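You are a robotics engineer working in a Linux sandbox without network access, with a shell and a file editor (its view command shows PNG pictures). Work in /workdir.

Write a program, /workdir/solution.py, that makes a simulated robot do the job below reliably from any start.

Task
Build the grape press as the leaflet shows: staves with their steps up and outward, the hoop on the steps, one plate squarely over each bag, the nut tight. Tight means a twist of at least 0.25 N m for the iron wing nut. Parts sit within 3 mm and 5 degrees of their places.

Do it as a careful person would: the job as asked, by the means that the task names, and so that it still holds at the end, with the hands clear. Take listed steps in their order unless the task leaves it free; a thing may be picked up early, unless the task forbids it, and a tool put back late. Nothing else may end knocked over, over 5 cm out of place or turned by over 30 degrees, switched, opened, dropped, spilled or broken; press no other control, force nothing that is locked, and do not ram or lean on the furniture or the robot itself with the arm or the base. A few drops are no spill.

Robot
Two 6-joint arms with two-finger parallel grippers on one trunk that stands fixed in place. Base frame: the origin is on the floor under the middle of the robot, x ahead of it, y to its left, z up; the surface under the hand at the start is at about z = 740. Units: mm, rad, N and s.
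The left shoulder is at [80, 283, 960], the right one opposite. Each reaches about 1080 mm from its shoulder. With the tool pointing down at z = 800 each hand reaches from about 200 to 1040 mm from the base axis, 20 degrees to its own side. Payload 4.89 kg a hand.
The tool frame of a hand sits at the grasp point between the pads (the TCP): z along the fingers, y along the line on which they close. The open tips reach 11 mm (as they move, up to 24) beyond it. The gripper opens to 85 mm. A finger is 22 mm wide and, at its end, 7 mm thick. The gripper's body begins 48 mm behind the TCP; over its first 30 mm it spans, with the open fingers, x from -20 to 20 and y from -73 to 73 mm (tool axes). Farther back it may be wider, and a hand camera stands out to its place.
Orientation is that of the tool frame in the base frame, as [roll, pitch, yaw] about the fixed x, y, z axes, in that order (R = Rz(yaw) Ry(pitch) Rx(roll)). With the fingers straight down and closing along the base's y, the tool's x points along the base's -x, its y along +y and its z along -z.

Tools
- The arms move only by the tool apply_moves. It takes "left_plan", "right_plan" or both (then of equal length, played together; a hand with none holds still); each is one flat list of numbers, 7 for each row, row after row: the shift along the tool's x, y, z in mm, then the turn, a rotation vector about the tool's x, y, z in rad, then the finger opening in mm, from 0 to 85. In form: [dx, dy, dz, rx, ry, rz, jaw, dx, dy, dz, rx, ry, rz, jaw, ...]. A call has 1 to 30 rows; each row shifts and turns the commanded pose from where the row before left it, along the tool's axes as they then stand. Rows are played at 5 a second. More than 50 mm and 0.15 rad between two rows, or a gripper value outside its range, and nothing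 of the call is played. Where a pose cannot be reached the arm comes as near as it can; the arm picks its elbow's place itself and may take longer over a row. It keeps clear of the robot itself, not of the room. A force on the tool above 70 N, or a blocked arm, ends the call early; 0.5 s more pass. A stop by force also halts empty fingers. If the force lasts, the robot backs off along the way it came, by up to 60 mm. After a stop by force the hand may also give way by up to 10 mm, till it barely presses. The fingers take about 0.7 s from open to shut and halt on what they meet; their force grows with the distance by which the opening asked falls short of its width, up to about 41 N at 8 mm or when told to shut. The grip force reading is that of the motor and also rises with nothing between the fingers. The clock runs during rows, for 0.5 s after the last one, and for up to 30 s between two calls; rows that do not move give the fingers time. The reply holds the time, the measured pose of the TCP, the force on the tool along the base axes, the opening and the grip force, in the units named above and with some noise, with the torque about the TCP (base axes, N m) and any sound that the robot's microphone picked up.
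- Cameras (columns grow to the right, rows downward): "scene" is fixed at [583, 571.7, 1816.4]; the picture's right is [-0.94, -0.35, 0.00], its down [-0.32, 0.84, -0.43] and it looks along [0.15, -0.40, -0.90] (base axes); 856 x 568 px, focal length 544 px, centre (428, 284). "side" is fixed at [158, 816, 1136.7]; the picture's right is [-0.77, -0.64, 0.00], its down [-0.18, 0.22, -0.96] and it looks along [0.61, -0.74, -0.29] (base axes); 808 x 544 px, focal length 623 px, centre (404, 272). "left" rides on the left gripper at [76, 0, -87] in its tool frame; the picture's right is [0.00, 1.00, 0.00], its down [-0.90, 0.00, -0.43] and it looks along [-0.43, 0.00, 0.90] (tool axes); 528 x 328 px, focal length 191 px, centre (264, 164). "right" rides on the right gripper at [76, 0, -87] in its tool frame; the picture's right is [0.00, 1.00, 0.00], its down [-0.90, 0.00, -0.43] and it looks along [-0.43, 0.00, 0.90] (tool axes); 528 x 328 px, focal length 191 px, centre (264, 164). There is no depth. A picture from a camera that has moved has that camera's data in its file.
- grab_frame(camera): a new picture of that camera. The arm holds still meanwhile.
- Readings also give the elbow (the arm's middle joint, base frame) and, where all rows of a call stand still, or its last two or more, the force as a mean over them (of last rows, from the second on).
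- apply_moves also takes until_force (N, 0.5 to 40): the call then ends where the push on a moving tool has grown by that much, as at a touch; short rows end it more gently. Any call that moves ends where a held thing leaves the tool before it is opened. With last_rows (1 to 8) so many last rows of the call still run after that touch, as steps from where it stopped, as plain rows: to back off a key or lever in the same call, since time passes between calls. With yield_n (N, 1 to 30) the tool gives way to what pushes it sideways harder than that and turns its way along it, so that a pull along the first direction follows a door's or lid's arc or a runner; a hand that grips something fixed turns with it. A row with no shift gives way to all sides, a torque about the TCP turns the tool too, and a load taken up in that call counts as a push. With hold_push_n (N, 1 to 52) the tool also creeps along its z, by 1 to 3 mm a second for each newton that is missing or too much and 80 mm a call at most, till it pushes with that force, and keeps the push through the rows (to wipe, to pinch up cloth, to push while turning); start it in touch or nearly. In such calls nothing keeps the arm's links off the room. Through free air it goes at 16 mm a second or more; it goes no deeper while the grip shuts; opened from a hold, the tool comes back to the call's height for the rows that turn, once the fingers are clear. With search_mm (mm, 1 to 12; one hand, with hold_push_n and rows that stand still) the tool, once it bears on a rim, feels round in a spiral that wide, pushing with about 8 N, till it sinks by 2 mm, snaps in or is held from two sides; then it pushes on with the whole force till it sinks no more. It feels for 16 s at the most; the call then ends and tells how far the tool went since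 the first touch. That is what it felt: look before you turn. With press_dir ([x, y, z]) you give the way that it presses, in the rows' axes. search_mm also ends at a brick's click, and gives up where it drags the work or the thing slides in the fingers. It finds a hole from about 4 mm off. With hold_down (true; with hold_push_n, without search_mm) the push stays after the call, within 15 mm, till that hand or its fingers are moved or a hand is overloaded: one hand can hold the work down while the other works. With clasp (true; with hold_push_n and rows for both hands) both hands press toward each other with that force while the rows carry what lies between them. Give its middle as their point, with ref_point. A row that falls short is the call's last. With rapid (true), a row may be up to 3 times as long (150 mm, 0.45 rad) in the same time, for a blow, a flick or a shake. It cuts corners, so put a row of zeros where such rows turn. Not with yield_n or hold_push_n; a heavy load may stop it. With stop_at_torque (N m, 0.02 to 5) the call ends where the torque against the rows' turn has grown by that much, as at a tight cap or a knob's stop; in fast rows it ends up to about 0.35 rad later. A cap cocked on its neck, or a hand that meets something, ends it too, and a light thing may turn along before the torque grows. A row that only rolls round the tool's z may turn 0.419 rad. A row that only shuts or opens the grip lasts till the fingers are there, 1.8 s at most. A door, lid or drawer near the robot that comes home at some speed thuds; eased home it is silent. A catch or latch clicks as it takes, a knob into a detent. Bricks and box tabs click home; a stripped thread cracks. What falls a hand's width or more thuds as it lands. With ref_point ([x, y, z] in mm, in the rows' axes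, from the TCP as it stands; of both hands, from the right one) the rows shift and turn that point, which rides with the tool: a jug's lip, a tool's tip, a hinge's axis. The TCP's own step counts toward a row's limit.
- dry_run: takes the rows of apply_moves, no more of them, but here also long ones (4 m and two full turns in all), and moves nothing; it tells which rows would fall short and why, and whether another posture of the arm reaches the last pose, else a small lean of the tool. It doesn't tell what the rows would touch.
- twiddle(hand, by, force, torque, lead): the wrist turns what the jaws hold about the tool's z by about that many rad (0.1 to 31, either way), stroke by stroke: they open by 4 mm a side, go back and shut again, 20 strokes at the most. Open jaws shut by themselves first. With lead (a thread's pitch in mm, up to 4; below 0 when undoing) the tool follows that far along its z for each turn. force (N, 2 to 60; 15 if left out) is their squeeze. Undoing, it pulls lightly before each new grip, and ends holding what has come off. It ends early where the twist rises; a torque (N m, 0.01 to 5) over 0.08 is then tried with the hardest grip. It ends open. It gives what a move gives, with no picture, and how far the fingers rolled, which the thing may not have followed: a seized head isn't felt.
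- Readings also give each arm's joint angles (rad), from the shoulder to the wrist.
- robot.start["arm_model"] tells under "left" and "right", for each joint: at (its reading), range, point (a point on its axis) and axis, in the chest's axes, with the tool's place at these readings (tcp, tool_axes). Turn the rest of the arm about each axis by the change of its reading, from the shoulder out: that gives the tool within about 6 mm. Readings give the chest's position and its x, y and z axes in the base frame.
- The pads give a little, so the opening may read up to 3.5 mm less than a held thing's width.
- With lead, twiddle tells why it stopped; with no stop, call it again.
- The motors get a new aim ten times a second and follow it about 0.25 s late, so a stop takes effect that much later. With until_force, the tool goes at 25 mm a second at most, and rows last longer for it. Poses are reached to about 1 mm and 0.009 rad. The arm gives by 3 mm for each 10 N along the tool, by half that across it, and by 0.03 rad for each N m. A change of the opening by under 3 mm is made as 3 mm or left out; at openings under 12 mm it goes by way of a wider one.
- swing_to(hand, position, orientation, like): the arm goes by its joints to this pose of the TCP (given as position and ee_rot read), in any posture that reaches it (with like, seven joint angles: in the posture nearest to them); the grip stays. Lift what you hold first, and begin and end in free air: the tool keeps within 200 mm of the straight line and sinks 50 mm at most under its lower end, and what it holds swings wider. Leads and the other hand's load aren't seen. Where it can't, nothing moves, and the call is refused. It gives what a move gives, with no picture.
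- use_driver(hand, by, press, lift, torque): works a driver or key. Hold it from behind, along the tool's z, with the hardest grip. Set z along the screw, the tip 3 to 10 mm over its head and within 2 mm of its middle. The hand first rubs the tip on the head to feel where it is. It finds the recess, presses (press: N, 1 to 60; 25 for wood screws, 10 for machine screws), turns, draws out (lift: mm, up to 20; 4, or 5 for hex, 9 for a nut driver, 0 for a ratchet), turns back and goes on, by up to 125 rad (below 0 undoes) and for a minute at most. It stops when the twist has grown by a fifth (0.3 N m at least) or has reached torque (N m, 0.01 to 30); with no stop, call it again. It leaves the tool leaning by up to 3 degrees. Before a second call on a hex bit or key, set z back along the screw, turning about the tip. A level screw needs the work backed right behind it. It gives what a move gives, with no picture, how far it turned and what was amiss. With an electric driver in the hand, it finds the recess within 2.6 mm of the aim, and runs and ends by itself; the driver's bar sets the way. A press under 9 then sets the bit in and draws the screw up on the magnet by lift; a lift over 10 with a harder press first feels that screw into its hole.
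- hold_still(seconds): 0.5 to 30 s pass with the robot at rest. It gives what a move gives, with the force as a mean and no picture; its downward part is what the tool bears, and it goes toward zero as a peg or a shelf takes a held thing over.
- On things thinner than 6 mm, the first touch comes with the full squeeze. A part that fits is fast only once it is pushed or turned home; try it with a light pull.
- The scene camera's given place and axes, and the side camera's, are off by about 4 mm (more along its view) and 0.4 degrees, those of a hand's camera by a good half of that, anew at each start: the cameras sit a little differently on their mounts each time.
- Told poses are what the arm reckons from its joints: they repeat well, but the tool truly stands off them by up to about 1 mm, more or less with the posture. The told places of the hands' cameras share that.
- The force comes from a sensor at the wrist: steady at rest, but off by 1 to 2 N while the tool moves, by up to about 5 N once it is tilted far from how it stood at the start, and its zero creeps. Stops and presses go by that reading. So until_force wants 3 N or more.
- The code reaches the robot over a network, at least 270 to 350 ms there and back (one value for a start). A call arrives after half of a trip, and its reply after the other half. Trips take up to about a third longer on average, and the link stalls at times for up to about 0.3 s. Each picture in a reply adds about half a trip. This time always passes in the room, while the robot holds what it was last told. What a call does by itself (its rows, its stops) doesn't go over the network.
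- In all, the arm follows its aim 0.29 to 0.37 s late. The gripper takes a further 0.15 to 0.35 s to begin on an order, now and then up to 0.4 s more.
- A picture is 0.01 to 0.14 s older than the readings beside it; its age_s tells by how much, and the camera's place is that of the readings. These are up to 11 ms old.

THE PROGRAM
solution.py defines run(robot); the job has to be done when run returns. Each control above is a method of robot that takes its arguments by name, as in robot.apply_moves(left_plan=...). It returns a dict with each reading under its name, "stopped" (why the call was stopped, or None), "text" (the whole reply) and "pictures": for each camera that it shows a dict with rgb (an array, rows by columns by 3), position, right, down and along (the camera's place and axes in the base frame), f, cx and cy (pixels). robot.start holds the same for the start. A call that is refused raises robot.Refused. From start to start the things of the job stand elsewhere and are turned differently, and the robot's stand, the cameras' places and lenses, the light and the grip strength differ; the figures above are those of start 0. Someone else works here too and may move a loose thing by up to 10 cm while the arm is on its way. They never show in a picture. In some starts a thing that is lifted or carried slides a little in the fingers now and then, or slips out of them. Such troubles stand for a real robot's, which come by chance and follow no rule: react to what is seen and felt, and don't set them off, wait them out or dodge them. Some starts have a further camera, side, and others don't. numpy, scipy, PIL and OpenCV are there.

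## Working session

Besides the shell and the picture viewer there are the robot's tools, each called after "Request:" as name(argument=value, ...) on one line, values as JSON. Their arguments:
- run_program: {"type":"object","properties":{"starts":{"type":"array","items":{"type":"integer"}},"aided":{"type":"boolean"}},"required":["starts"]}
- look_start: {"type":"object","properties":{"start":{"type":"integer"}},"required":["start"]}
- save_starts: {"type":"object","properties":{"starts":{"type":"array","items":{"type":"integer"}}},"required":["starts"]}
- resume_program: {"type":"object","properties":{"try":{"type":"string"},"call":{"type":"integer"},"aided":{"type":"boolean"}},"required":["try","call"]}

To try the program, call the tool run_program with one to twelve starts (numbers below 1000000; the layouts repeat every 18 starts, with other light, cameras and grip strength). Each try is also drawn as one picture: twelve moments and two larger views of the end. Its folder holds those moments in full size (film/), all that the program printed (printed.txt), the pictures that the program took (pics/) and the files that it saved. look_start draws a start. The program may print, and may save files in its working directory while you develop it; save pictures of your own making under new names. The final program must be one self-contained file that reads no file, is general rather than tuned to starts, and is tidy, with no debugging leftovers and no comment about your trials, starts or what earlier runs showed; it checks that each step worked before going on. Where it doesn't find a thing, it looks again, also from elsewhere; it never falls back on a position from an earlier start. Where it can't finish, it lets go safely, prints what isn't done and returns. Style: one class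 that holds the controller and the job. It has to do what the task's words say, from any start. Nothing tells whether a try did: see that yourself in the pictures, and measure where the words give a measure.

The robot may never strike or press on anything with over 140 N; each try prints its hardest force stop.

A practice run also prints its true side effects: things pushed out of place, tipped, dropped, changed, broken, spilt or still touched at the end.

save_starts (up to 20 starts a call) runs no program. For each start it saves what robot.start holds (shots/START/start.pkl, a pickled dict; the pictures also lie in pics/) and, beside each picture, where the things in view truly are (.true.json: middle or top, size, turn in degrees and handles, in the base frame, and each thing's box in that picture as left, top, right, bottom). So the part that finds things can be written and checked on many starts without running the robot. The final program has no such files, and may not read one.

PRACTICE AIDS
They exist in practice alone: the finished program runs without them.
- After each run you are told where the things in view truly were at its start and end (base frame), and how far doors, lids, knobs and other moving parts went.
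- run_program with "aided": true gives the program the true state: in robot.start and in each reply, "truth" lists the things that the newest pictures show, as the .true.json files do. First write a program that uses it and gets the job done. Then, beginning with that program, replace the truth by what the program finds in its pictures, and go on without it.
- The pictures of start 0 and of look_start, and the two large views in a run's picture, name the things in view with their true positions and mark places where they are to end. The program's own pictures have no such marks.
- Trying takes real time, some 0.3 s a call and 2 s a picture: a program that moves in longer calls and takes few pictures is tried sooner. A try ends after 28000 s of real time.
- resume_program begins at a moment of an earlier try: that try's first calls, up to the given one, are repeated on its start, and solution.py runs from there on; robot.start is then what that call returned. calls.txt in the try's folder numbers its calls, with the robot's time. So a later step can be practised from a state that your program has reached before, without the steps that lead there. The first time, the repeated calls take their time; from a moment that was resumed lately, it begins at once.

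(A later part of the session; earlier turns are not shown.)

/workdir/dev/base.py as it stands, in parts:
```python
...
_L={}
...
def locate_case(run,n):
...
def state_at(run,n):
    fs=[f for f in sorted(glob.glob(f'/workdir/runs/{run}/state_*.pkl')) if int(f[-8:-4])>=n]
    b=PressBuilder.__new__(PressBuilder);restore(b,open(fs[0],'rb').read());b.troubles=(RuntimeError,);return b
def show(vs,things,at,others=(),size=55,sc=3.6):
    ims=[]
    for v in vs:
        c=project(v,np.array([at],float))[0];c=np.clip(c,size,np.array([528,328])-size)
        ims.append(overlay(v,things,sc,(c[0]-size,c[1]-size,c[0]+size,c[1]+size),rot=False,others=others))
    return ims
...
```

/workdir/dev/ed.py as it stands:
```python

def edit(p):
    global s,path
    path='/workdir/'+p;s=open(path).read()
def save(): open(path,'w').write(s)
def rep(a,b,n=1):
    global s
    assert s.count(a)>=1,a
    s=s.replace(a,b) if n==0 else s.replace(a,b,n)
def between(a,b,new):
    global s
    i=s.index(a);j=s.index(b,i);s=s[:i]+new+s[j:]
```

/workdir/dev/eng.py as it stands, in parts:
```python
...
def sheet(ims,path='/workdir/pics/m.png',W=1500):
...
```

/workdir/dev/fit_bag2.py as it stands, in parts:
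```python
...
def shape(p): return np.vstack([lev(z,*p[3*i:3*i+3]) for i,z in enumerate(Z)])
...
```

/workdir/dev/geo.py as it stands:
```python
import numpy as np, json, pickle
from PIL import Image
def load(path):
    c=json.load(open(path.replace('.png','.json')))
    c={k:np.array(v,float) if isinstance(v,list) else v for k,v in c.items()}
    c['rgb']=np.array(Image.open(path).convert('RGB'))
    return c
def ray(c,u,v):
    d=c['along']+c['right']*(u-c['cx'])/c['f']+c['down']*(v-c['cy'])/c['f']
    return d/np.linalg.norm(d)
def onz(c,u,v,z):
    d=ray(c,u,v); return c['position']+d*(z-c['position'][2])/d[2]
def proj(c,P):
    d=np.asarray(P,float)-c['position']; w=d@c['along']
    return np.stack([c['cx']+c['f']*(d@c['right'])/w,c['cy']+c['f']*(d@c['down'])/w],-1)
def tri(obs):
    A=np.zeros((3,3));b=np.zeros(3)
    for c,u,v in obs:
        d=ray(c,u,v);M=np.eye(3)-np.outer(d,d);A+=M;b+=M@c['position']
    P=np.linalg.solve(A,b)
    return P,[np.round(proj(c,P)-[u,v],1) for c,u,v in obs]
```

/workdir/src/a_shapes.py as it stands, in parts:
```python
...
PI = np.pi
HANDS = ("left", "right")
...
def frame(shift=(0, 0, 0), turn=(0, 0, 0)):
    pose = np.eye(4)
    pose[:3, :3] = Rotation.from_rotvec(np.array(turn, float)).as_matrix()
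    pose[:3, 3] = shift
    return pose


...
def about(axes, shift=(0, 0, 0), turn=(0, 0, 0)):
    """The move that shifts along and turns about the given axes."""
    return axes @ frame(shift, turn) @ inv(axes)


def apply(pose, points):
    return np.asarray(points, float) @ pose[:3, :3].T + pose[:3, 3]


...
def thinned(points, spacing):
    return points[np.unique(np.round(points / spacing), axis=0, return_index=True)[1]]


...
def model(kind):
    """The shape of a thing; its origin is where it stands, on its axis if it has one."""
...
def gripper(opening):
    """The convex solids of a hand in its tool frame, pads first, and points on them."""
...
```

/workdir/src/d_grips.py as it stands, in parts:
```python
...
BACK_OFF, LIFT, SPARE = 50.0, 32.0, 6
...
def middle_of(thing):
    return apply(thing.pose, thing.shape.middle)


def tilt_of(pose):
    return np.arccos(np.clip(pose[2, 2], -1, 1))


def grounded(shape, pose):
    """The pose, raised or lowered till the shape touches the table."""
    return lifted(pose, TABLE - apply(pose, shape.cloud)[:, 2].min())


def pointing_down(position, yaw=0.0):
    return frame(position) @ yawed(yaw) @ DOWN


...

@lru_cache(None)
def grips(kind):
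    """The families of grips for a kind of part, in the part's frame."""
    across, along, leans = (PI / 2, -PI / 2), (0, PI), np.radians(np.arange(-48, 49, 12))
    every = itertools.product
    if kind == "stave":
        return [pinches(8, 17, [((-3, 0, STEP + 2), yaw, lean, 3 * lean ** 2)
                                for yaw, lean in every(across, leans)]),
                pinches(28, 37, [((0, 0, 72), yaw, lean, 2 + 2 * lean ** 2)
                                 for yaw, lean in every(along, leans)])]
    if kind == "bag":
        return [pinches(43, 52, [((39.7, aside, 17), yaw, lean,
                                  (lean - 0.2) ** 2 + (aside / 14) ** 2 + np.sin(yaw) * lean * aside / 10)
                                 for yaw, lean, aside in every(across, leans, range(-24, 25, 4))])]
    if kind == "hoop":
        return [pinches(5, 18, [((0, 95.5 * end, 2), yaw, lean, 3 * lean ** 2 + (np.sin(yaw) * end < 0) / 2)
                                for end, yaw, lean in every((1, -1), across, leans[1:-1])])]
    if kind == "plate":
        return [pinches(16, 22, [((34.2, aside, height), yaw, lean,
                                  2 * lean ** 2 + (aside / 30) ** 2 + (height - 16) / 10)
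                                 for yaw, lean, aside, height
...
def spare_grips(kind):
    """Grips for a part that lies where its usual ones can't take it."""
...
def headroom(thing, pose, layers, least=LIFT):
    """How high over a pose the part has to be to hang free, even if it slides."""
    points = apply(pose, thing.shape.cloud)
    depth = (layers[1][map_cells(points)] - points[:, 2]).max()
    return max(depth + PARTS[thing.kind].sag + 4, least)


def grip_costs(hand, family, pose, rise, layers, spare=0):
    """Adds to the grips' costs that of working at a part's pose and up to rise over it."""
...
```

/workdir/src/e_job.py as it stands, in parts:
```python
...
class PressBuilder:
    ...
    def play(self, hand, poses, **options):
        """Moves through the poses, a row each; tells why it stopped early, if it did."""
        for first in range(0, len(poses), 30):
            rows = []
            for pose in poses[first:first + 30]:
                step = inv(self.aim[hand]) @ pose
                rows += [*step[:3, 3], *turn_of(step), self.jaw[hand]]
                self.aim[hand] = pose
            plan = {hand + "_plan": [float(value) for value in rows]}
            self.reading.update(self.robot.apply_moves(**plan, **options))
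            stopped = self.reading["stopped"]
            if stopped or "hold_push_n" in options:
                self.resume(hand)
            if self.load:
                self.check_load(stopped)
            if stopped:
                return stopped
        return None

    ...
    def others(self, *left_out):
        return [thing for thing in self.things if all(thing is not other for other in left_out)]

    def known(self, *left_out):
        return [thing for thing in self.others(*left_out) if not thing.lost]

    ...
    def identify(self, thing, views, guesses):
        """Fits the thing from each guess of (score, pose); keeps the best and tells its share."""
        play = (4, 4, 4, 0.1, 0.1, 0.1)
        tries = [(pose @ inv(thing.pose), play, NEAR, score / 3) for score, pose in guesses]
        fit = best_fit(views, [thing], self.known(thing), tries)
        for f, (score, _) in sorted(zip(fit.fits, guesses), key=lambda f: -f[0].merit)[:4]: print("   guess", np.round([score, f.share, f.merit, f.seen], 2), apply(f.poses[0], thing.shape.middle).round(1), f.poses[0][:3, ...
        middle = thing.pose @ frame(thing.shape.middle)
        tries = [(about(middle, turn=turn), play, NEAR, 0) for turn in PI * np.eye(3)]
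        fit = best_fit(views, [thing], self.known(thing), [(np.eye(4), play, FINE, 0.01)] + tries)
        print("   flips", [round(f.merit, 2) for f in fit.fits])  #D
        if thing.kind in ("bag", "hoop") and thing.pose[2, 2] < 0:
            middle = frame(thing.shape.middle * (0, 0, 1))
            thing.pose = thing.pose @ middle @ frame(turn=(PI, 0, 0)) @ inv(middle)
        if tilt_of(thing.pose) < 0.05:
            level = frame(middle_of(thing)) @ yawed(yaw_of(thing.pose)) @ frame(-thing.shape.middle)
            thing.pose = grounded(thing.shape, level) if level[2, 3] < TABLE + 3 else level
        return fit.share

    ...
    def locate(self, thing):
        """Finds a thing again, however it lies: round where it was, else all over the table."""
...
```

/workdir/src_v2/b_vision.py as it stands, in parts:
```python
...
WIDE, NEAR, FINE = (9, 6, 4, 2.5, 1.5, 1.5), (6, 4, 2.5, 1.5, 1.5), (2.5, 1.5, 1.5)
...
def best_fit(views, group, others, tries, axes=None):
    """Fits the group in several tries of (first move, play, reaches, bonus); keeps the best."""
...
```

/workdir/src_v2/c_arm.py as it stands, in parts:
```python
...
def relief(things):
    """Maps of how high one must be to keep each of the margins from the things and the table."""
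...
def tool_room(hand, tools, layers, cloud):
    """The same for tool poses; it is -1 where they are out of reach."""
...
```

View /workdir/pics/m.png

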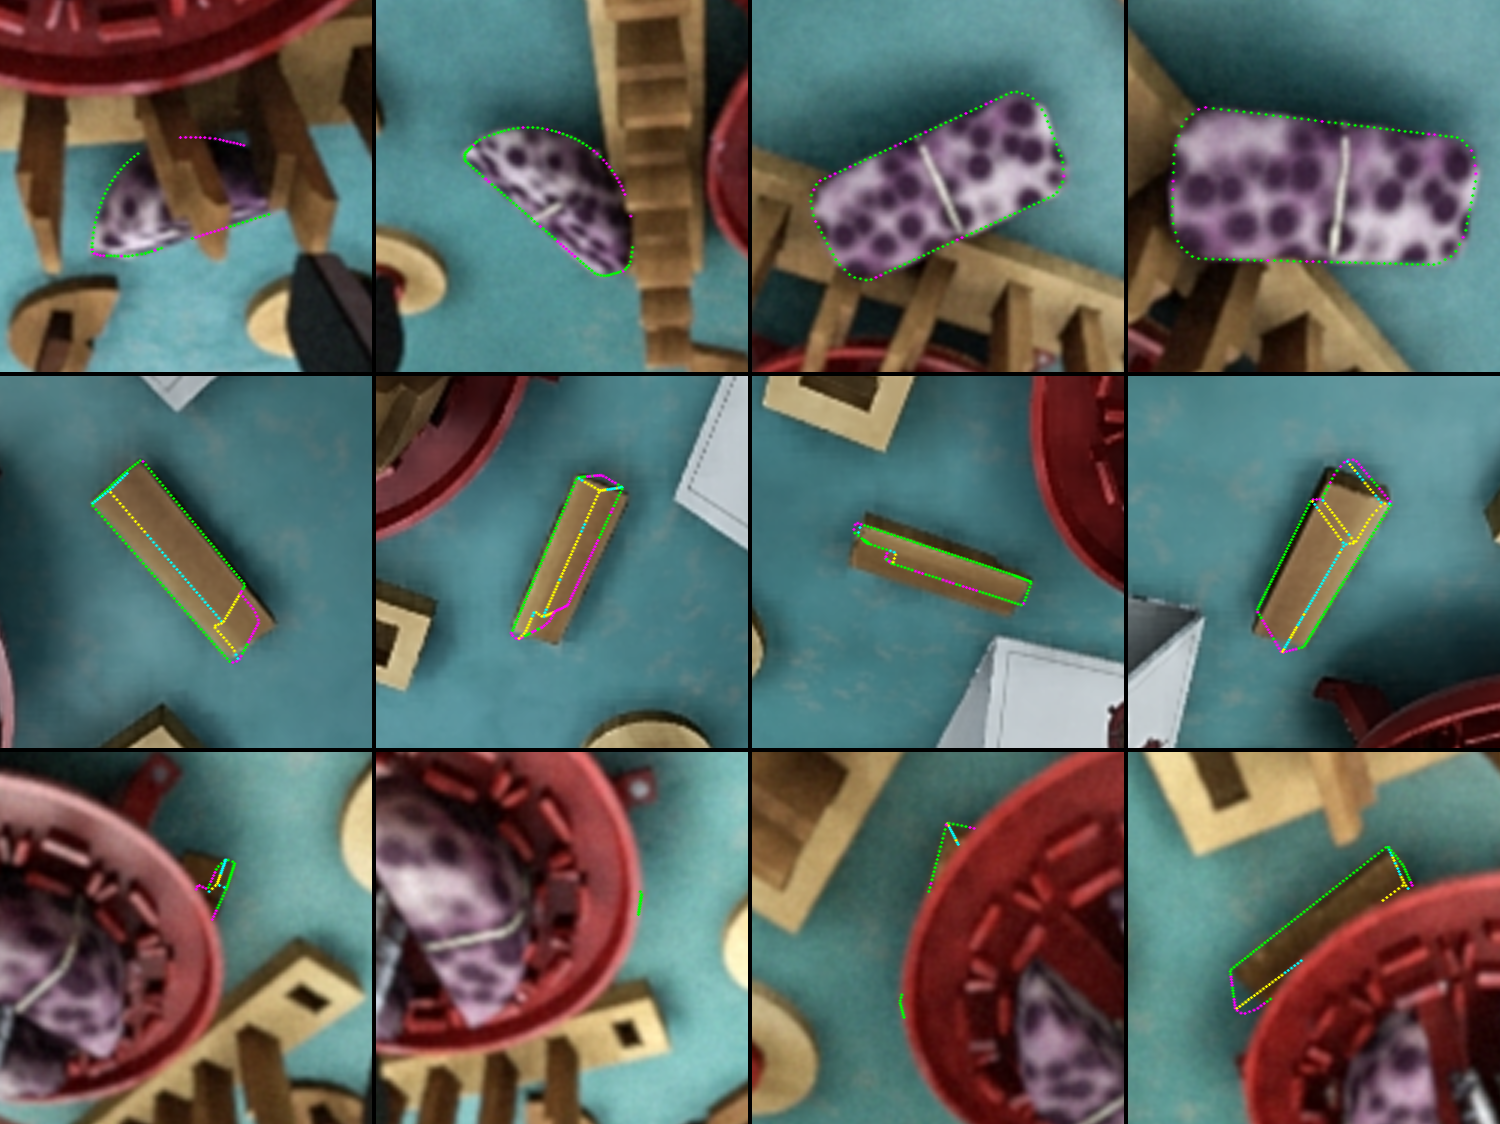

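```bash
cd /workdir && sed -n 88,104p runs/018_start35/calls.txt | tr '\n' ';'; echo; sed -n 28,62p runs/018_start20/calls.txt | sed 's/apply_moves//' | tr '\n' ';'; ls runs/018_start20/pics/*.png | xargs -n1 basename | sort -n | sed -n 17,34p | tr '\n' ' '; python - <<'E'
import sys,cv2
sys.path.insert(0,'/workdir/dev')
from eng import sheet
import glob,os
f35=['098_right','107_right','112_right','118_right','126_right','136_right']
ims=[cv2.resize(cv2.imread(f'/workdir/runs/018_start35/pics/{n}.png')[...,::-1],None,fx=0.93,fy=0.93) for n in f35]
fs=sorted(glob.glob('/workdir/runs/018_start20/pics/*.png'),key=lambda f:int(os.path.basename(f).split('_')[0]))[17:26]
ims+=[cv2.resize(cv2.imread(f)[...,::-1],None,fx=0.7,fy=0.7) for f in fs[:8]]
sheet(ims)
E
```

```text
88 229.5 s grab_frame;89 233.6 s apply_moves;90 233.9 s grab_frame;91 242.9 s apply_moves;92 245.5 s apply_moves;93 245.9 s grab_frame;94 247.5 s apply_moves;95 250.4 s apply_moves;96 252.2 s apply_moves;97 254.0 s apply_moves;98 255.9 s apply_moves;99 258.6 s apply_moves;100 258.9 s grab_frame;101 263.8 s apply_moves;102 264.1 s grab_frame;103 269.0 s apply_moves;104 269.3 s grab_frame;
28 73.5 s grab_frame;29 80.3 s ;30 80.7 s grab_frame;31 95.0 s ;32 95.3 s grab_frame;33 96.9 s ;34 99.8 s ;35 102.1 s ;36 104.3 s ;37 107.4 s ;38 109.7 s ;39 111.6 s ;40 113.5 s ;41 117.0 s ;42 117.3 s grab_frame;43 122.2 s ;44 122.5 s grab_frame;45 127.2 s ;46 127.5 s grab_frame;47 132.1 s ;48 132.5 s grab_frame;49 141.5 s ;50 144.7 s ;51 145.0 s grab_frame;52 146.5 s ;53 149.3 s ;54 151.5 s ;55 153.7 s ;56 156.8 s ;57 160.2 s ;58 163.0 s ;59 163.3 s grab_frame;60 165.0 s ;61 166.2 s ;62 168.9 s ;039_scene.png 042_right.png 055_right.png 057_right.png 060_right.png 062_right.png 066_right.png 076_right.png 083_right.png 087_left.png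 098_left.png 105_left.png 110_right.png 119_right.png 125_right.png 129_left.png 138_left.png 145_left.png 
```

View /workdir/pics/m.png

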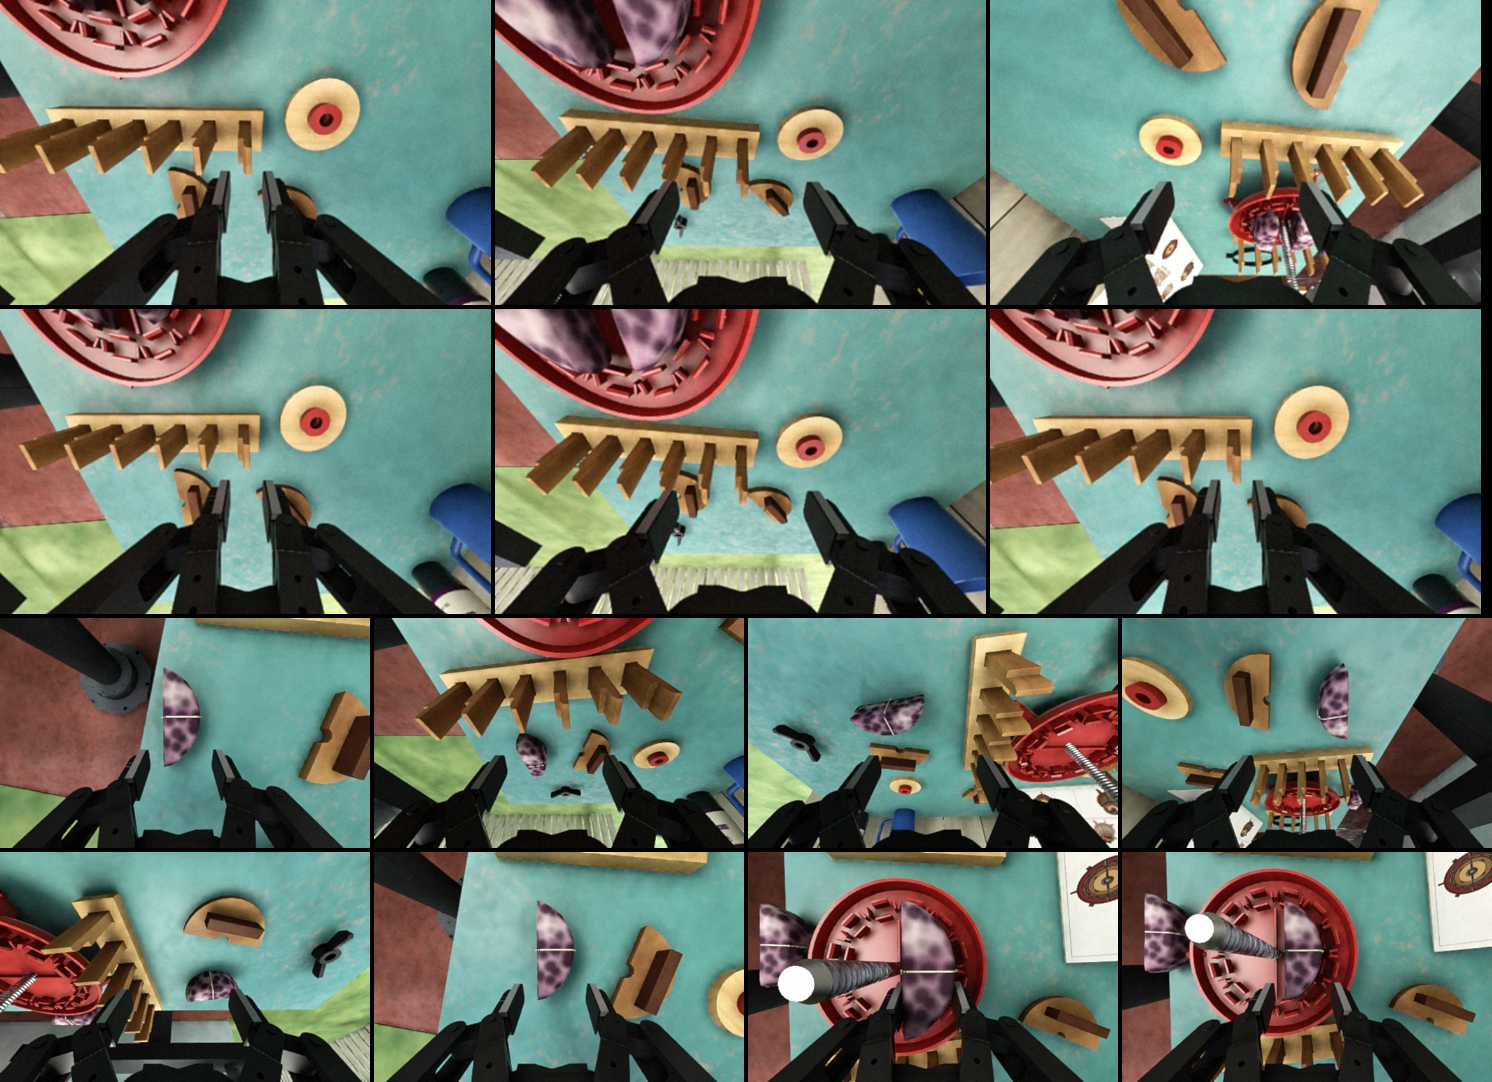

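```bash
cd /workdir && python - <<'E'
exec(open('/workdir/dev/ed.py').read())
edit('src/d_grips.py')
rep('''def pointing_down(''','''@lru_cache(None)
def broad_faces(kind):
    """The normals of the faces on which a part may lie."""
    hull = ConvexHull(np.vstack(model(kind).solids))
    a, b, c = hull.points[hull.simplices].transpose(1, 0, 2)
    normals, areas = hull.equations[:, :3], norm(np.cross(b - a, c - a), axis=1) / 2
    return thinned(normals[(normals @ normals.T > 0.999) @ areas > 200], 0.15)


def lying_poses(thing, pose):
    """The poses near the given one in which a part lies on the table with a broad face."""
    middle, found = frame(apply(pose, thing.shape.middle)), []
    for x, y, z in broad_faces(thing.kind) @ pose[:3, :3].T:
        if z < -0.35 and pose[2, 3] - grounded(thing.shape, pose)[2, 3] < 14:
            turn = np.array([-y, x, 0]) * np.arccos(min(-z, 1)) / (np.hypot(x, y) + 1e-9)
            found.append(grounded(thing.shape, about(middle, turn=turn) @ pose))
    return found


def pointing_down(''')
save()
edit('src/e_job.py')
between('        middle = thing.pose @ frame(thing.shape.middle)','        if thing.kind in ("bag", "hoop")','''        middle, back = thing.pose @ frame(thing.shape.middle), inv(thing.pose)
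        flips = [about(middle, turn=turn) for turn in (np.zeros(3), *PI * np.eye(3))]
        tries = [(flip @ about(middle, turn=(0, 0, roll)), play, NEAR, 0) for flip in flips
                 for roll in (0, -0.7, 0.7)] + [(np.eye(4), play, FINE, 0.01)]
        tries += [(pose @ back, (4, 4, 0, 0, 0, 0.1), WIDE, 0.05)
                  for flip in flips for pose in lying_poses(thing, flip @ thing.pose)]
        fit = best_fit(views, [thing], self.known(thing), tries)
        print("   flips", " ".join(f"{f.merit * 100:.0f}" for f in fit.fits))  #D
''')
save()
E
cat > dev/t_loc.py <<'E'
exec(open('/workdir/dev/base.py').read())
import re,io,contextlib
ims=[]
for run in sys.argv[1:]:
    run,_,only=run.partition(':')
    n=0;ns=[]
    for l in open(f'/workdir/runs/{run}/printed.txt'):
        if l[0]=='#': n=int(l[1:].split()[0])
        if l.startswith('locate'): ns.append((n,l.split()[2]))
    for n,old in ns:
        if only and str(n) not in only.split(','): continue
        b,t,vs=locate_case(run,n);b.look_round=lambda *a:vs
        def sweep(*a): raise RuntimeError('sweep')
        b.sweep=sweep;o=io.StringIO();t0=time.time()
        ide=b.identify
        def once(*a):
            b.identify=sweep;return ide(*a)
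        b.identify=once
        with contextlib.redirect_stdout(o):
            try: b.locate(t)
            except RuntimeError as e: pass
        tr=[x for x in _L[run].L[n][2].get('truth',[]) if t.kind in x['name'].split() and 'centre' in x]
        x=min(tr,key=lambda x:norm(x['centre']-middle_of(t))) if tr else None
        L=o.getvalue().splitlines()
        print(run,n,'old',old,[l for l in L if l.startswith('locate')][0].split('spot')[0][7:],'tilt',round(np.degrees(tilt_of(t.pose))),'|',x and (x['centre'],x.get('tilt')),'LOST' if t.lost else '',f'{time.time()-t0:.0f}s')
        if only: print('\n'.join(l for l in L if l.startswith('  ')));ims+=show(vs,[t],middle_of(t),b.others(t),size=62,sc=3)
if ims: sheet(ims)
E
python dev/t_loc.py 019_start12 019_start14 019_start15; cat > /tmp/b.py <<'E'
exec(open('/workdir/dev/base.py').read())
b=state_at('019_start10',50);t=[x for x in b.things if x.astray][0];L=relief(b.others(t))
print(headroom(t,t.pose,L))
for f in grips('bag')+spare_grips('bag'):
    for h in HANDS:
        tools=t.pose@f.poses;m=tool_room(h,tools,L,gripper(min(f.opening+SPARE,85)).cloud);print(f.width,h,len(tools),(m>=0).sum(),(m>0).sum(),np.isfinite(grip_costs(h,f,t.pose,headroom(t,t.pose,L),L,SPARE)).sum())
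E
python /tmp/b.py
```

```text
019_start12 40 old 0.77 bag 0.77 [702.38 264.71 765.  ] [0. 0. 1.] [0.18 0.98 0.  ]  tilt 0 | ([702.0, 264.0, 765.0], 0)  3s
019_start12 59 old 0.81 bag 0.8 [768.76 259.11 765.  ] [0. 0. 1.] [0.21 0.98 0.  ]  tilt 0 | ([768.0, 259.0, 765.0], 0)  3s
019_start12 105 old 0.84 bag 0.84 [661.42  -2.92 809.48] [0. 0. 1.] [-1.   -0.09  0.  ]  tilt 0 | ([661.0, -2.0, 810.0], 0)  3s
019_start12 129 old 0.85 bag 0.85 [662.07  -0.33 809.44] [0. 0. 1.] [-1.   -0.01  0.  ]  tilt 0 | ([661.0, 1.0, 810.0], 0)  3s
019_start12 186 old 0.95 stave 0.95 [ 821.19 -215.13  756.81] [ 0.84 -0.41 -0.37] [-0.33  0.16 -0.93]  tilt 112 | ([821.0, -215.0, 757.0], 112) LOST 4s
019_start12 195 old 0.93 stave 0.91 [ 821.38 -215.65  756.81] [ 0.83 -0.41 -0.37] [-0.33  0.16 -0.93]  tilt 112 | ([821.0, -215.0, 757.0], 112)  2s
019_start12 227 old 0.73 stave 0.84 [860.92 -95.96 747.24] [0.06 1.   0.  ] [-0.01  0.   -1.  ]  tilt 90 | ([860.0, -95.0, 747.0], 90)  3s
019_start12 235 old 0.7 stave 0.95 [861.08 -95.88 747.  ] [0.06 1.   0.  ] [ 0. -0. -1.]  tilt 90 | ([860.0, -95.0, 747.0], 90)  3s
019_start12 244 old 0.77 stave 0.88 [861.13 -95.84 747.  ] [0.06 1.   0.  ] [ 0. -0. -1.]  tilt 90 | ([860.0, -95.0, 747.0], 90)  3s
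019_start12 253 old 0.76 stave 0.93 [861.09 -95.91 747.  ] [0.06 1.   0.  ] [ 0. -0. -1.]  tilt 90 | ([860.0, -95.0, 747.0], 90)  3s
019_start12 262 old 0.81 stave 0.93 [861.08 -95.42 747.  ] [0.06 1.   0.  ] [ 0. -0. -1.]  tilt 90 | ([860.0, -95.0, 747.0], 90)  3s
019_start12 271 old 0.78 stave 0.91 [861.04 -95.68 747.  ] [0.06 1.   0.  ] [ 0. -0. -1.]  tilt 90 | ([860.0, -95.0, 747.0], 90)  3s
019_start12 280 old 0.75 stave 0.93 [860.95 -95.49 747.  ] [0.06 1.   0.  ] [ 0. -0. -1.]  tilt 90 | ([860.0, -95.0, 747.0], 90)  3s
019_start12 288 old 0.78 stave 0.91 [861.   -95.83 747.  ] [0.06 1.   0.  ] [ 0. -0. -1.]  tilt 90 | ([860.0, -95.0, 747.0], 90)  3s
019_start14 49 old 0.68 bag 0.68 [737.99 103.71 823.54] [-0.67 -0.11  0.74] [ 0.74 -0.13  0.65]  tilt 43 | ([738.0, 104.0, 823.0], 43)  3s
019_start14 91 old 0.61 bag 0.62 [740.07  98.68 810.09] [0. 0. 1.] [1.   0.01 0.  ]  tilt 0 | ([740.0, 99.0, 810.0], 0)  3s
019_start14 111 old 0.78 bag 0.77 [ 590.07 -263.5   765.  ] [0. 0. 1.] [-0.99  0.17  0.  ]  tilt 0 | ([590.0, -264.0, 765.0], 0)  3s
019_start14 122 old 0.75 bag 0.72 [ 621.26 -182.3   765.  ] [0. 0. 1.] [-0.99  0.17  0.  ]  tilt 0 | ([621.0, -183.0, 765.0], 0)  2s
019_start14 161 old 0.73 stave 0.74 [756.47  24.63 746.65] [0.91 0.4  0.06] [ 0.14 -0.46  0.88]  tilt 87 | ([757.0, 25.0, 747.0], 90)  3s
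019_start14 170 old 0.62 stave 0.68 [755.18  23.07 745.48] [-0.88 -0.47  0.08] [-0.28  0.38 -0.88]  tilt 86 | ([757.0, 25.0, 747.0], 90)  3s
019_start14 179 old 0.68 stave 0.79 [756.57  24.83 747.  ] [ 0.9   0.44 -0.  ] [ 0. -0.  1.]  tilt 90 | ([757.0, 25.0, 747.0], 90)  3s
019_start14 188 old 0.7 stave 0.8 [756.42  23.76 745.64] [ 0.86  0.48 -0.14] [-0.29  0.25 -0.93]  tilt 98 | ([757.0, 25.0, 747.0], 90)  3s
019_start14 197 old 0.79 stave 0.82 [756.12  24.77 747.  ] [ 0.9   0.44 -0.  ] [ 0. -0.  1.]  tilt 90 | ([757.0, 25.0, 747.0], 90)  4s
019_start14 206 old 0.74 stave 0.76 [755.88  24.66 747.  ] [ 0.89  0.45 -0.  ] [ 0. -0.  1.]  tilt 90 | ([757.0, 25.0, 747.0], 90)  3s
019_start14 215 old 0.72 stave 0.72 [757.02  25.41 744.22] [ 0.89  0.46 -0.07] [-0.23  0.3  -0.93]  tilt 94 | ([757.0, 25.0, 747.0], 90)  3s
019_start14 224 old 0.83 stave 0.84 [756.44  24.34 744.54] [ 0.88  0.47 -0.09] [-0.24  0.27 -0.93]  tilt 95 | ([757.0, 25.0, 747.0], 90)  3s
019_start14 233 old 0.68 stave 0.68 [757.23  24.75 745.33] [ 0.88  0.46 -0.07] [-0.25  0.34 -0.91]  tilt 94 | ([757.0, 25.0, 747.0], 90)  4s
019_start15 40 old 0.84 bag 0.8 [562.69 353.89 765.  ] [0. 0. 1.] [ 1.   -0.04  0.  ]  tilt 0 | ([563.0, 353.0, 765.0], 0)  2s
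019_start15 59 old 0.82 bag 0.79 [600.52 350.99 765.  ] [0. 0. 1.] [ 0.96 -0.27  0.  ]  tilt 0 | ([601.0, 350.0, 765.0], 0)  2s
019_start15 97 old 0.87 bag 0.84 [ 595.49 -257.17  765.  ] [0. 0. 1.] [-0.9  -0.45  0.  ]  tilt 0 | ([595.0, -258.0, 765.0], 0)  2s
019_start15 140 old 0.95 stave 0.94 [791.08 -81.69 790.  ] [0. 0. 1.] [-0.7  -0.72  0.  ]  tilt 0 | ([790.0, -83.0, 790.0], 0)  3s
019_start15 177 old 0.37 stave 0.37 [642.52 338.05 907.82] [ 0.37  0.9  -0.22] [ 0.2  -0.31 -0.93]  tilt 0 | ([778.0, 259.0, 802.0], 37) LOST 2s
019_start15 204 old 0.87 stave 0.88 [778.16 259.9  801.31] [-0.4   0.45  0.8 ] [-0.81  0.23 -0.54]  tilt 37 | ([778.0, 259.0, 802.0], 37)  2s
019_start15 370 old 0.81 stave 0.81 [621.14 -69.92 811.09] [0. 0. 1.] [-1.    0.07  0.  ]  tilt 0 | ([620.0, -71.0, 812.0], 0)  3s
019_start15 416 old 0.11 stave 0.1 [639.12  21.27 933.85] [ 0.06  0.02 -1.  ] [0.96 0.28 0.06]  tilt 0 | ([646.0, -4.0, 835.0], 0) LOST 2s
019_start15 443 old 0.39 stave 0.39 [873.15 234.54 951.61] [-0.14 -0.99  0.03] [ 0.05 -0.04 -1.  ]  tilt 85 | ([720.0, 124.0, 835.0], 0) LOST 2s
61.9136732836987
43 left 234 208 0 0
43 right 234 169 0 0
43 left 386 188 0 0
43 right 386 186 0 0
50 left 286 0 0 0
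50 right 286 106 63 63
```

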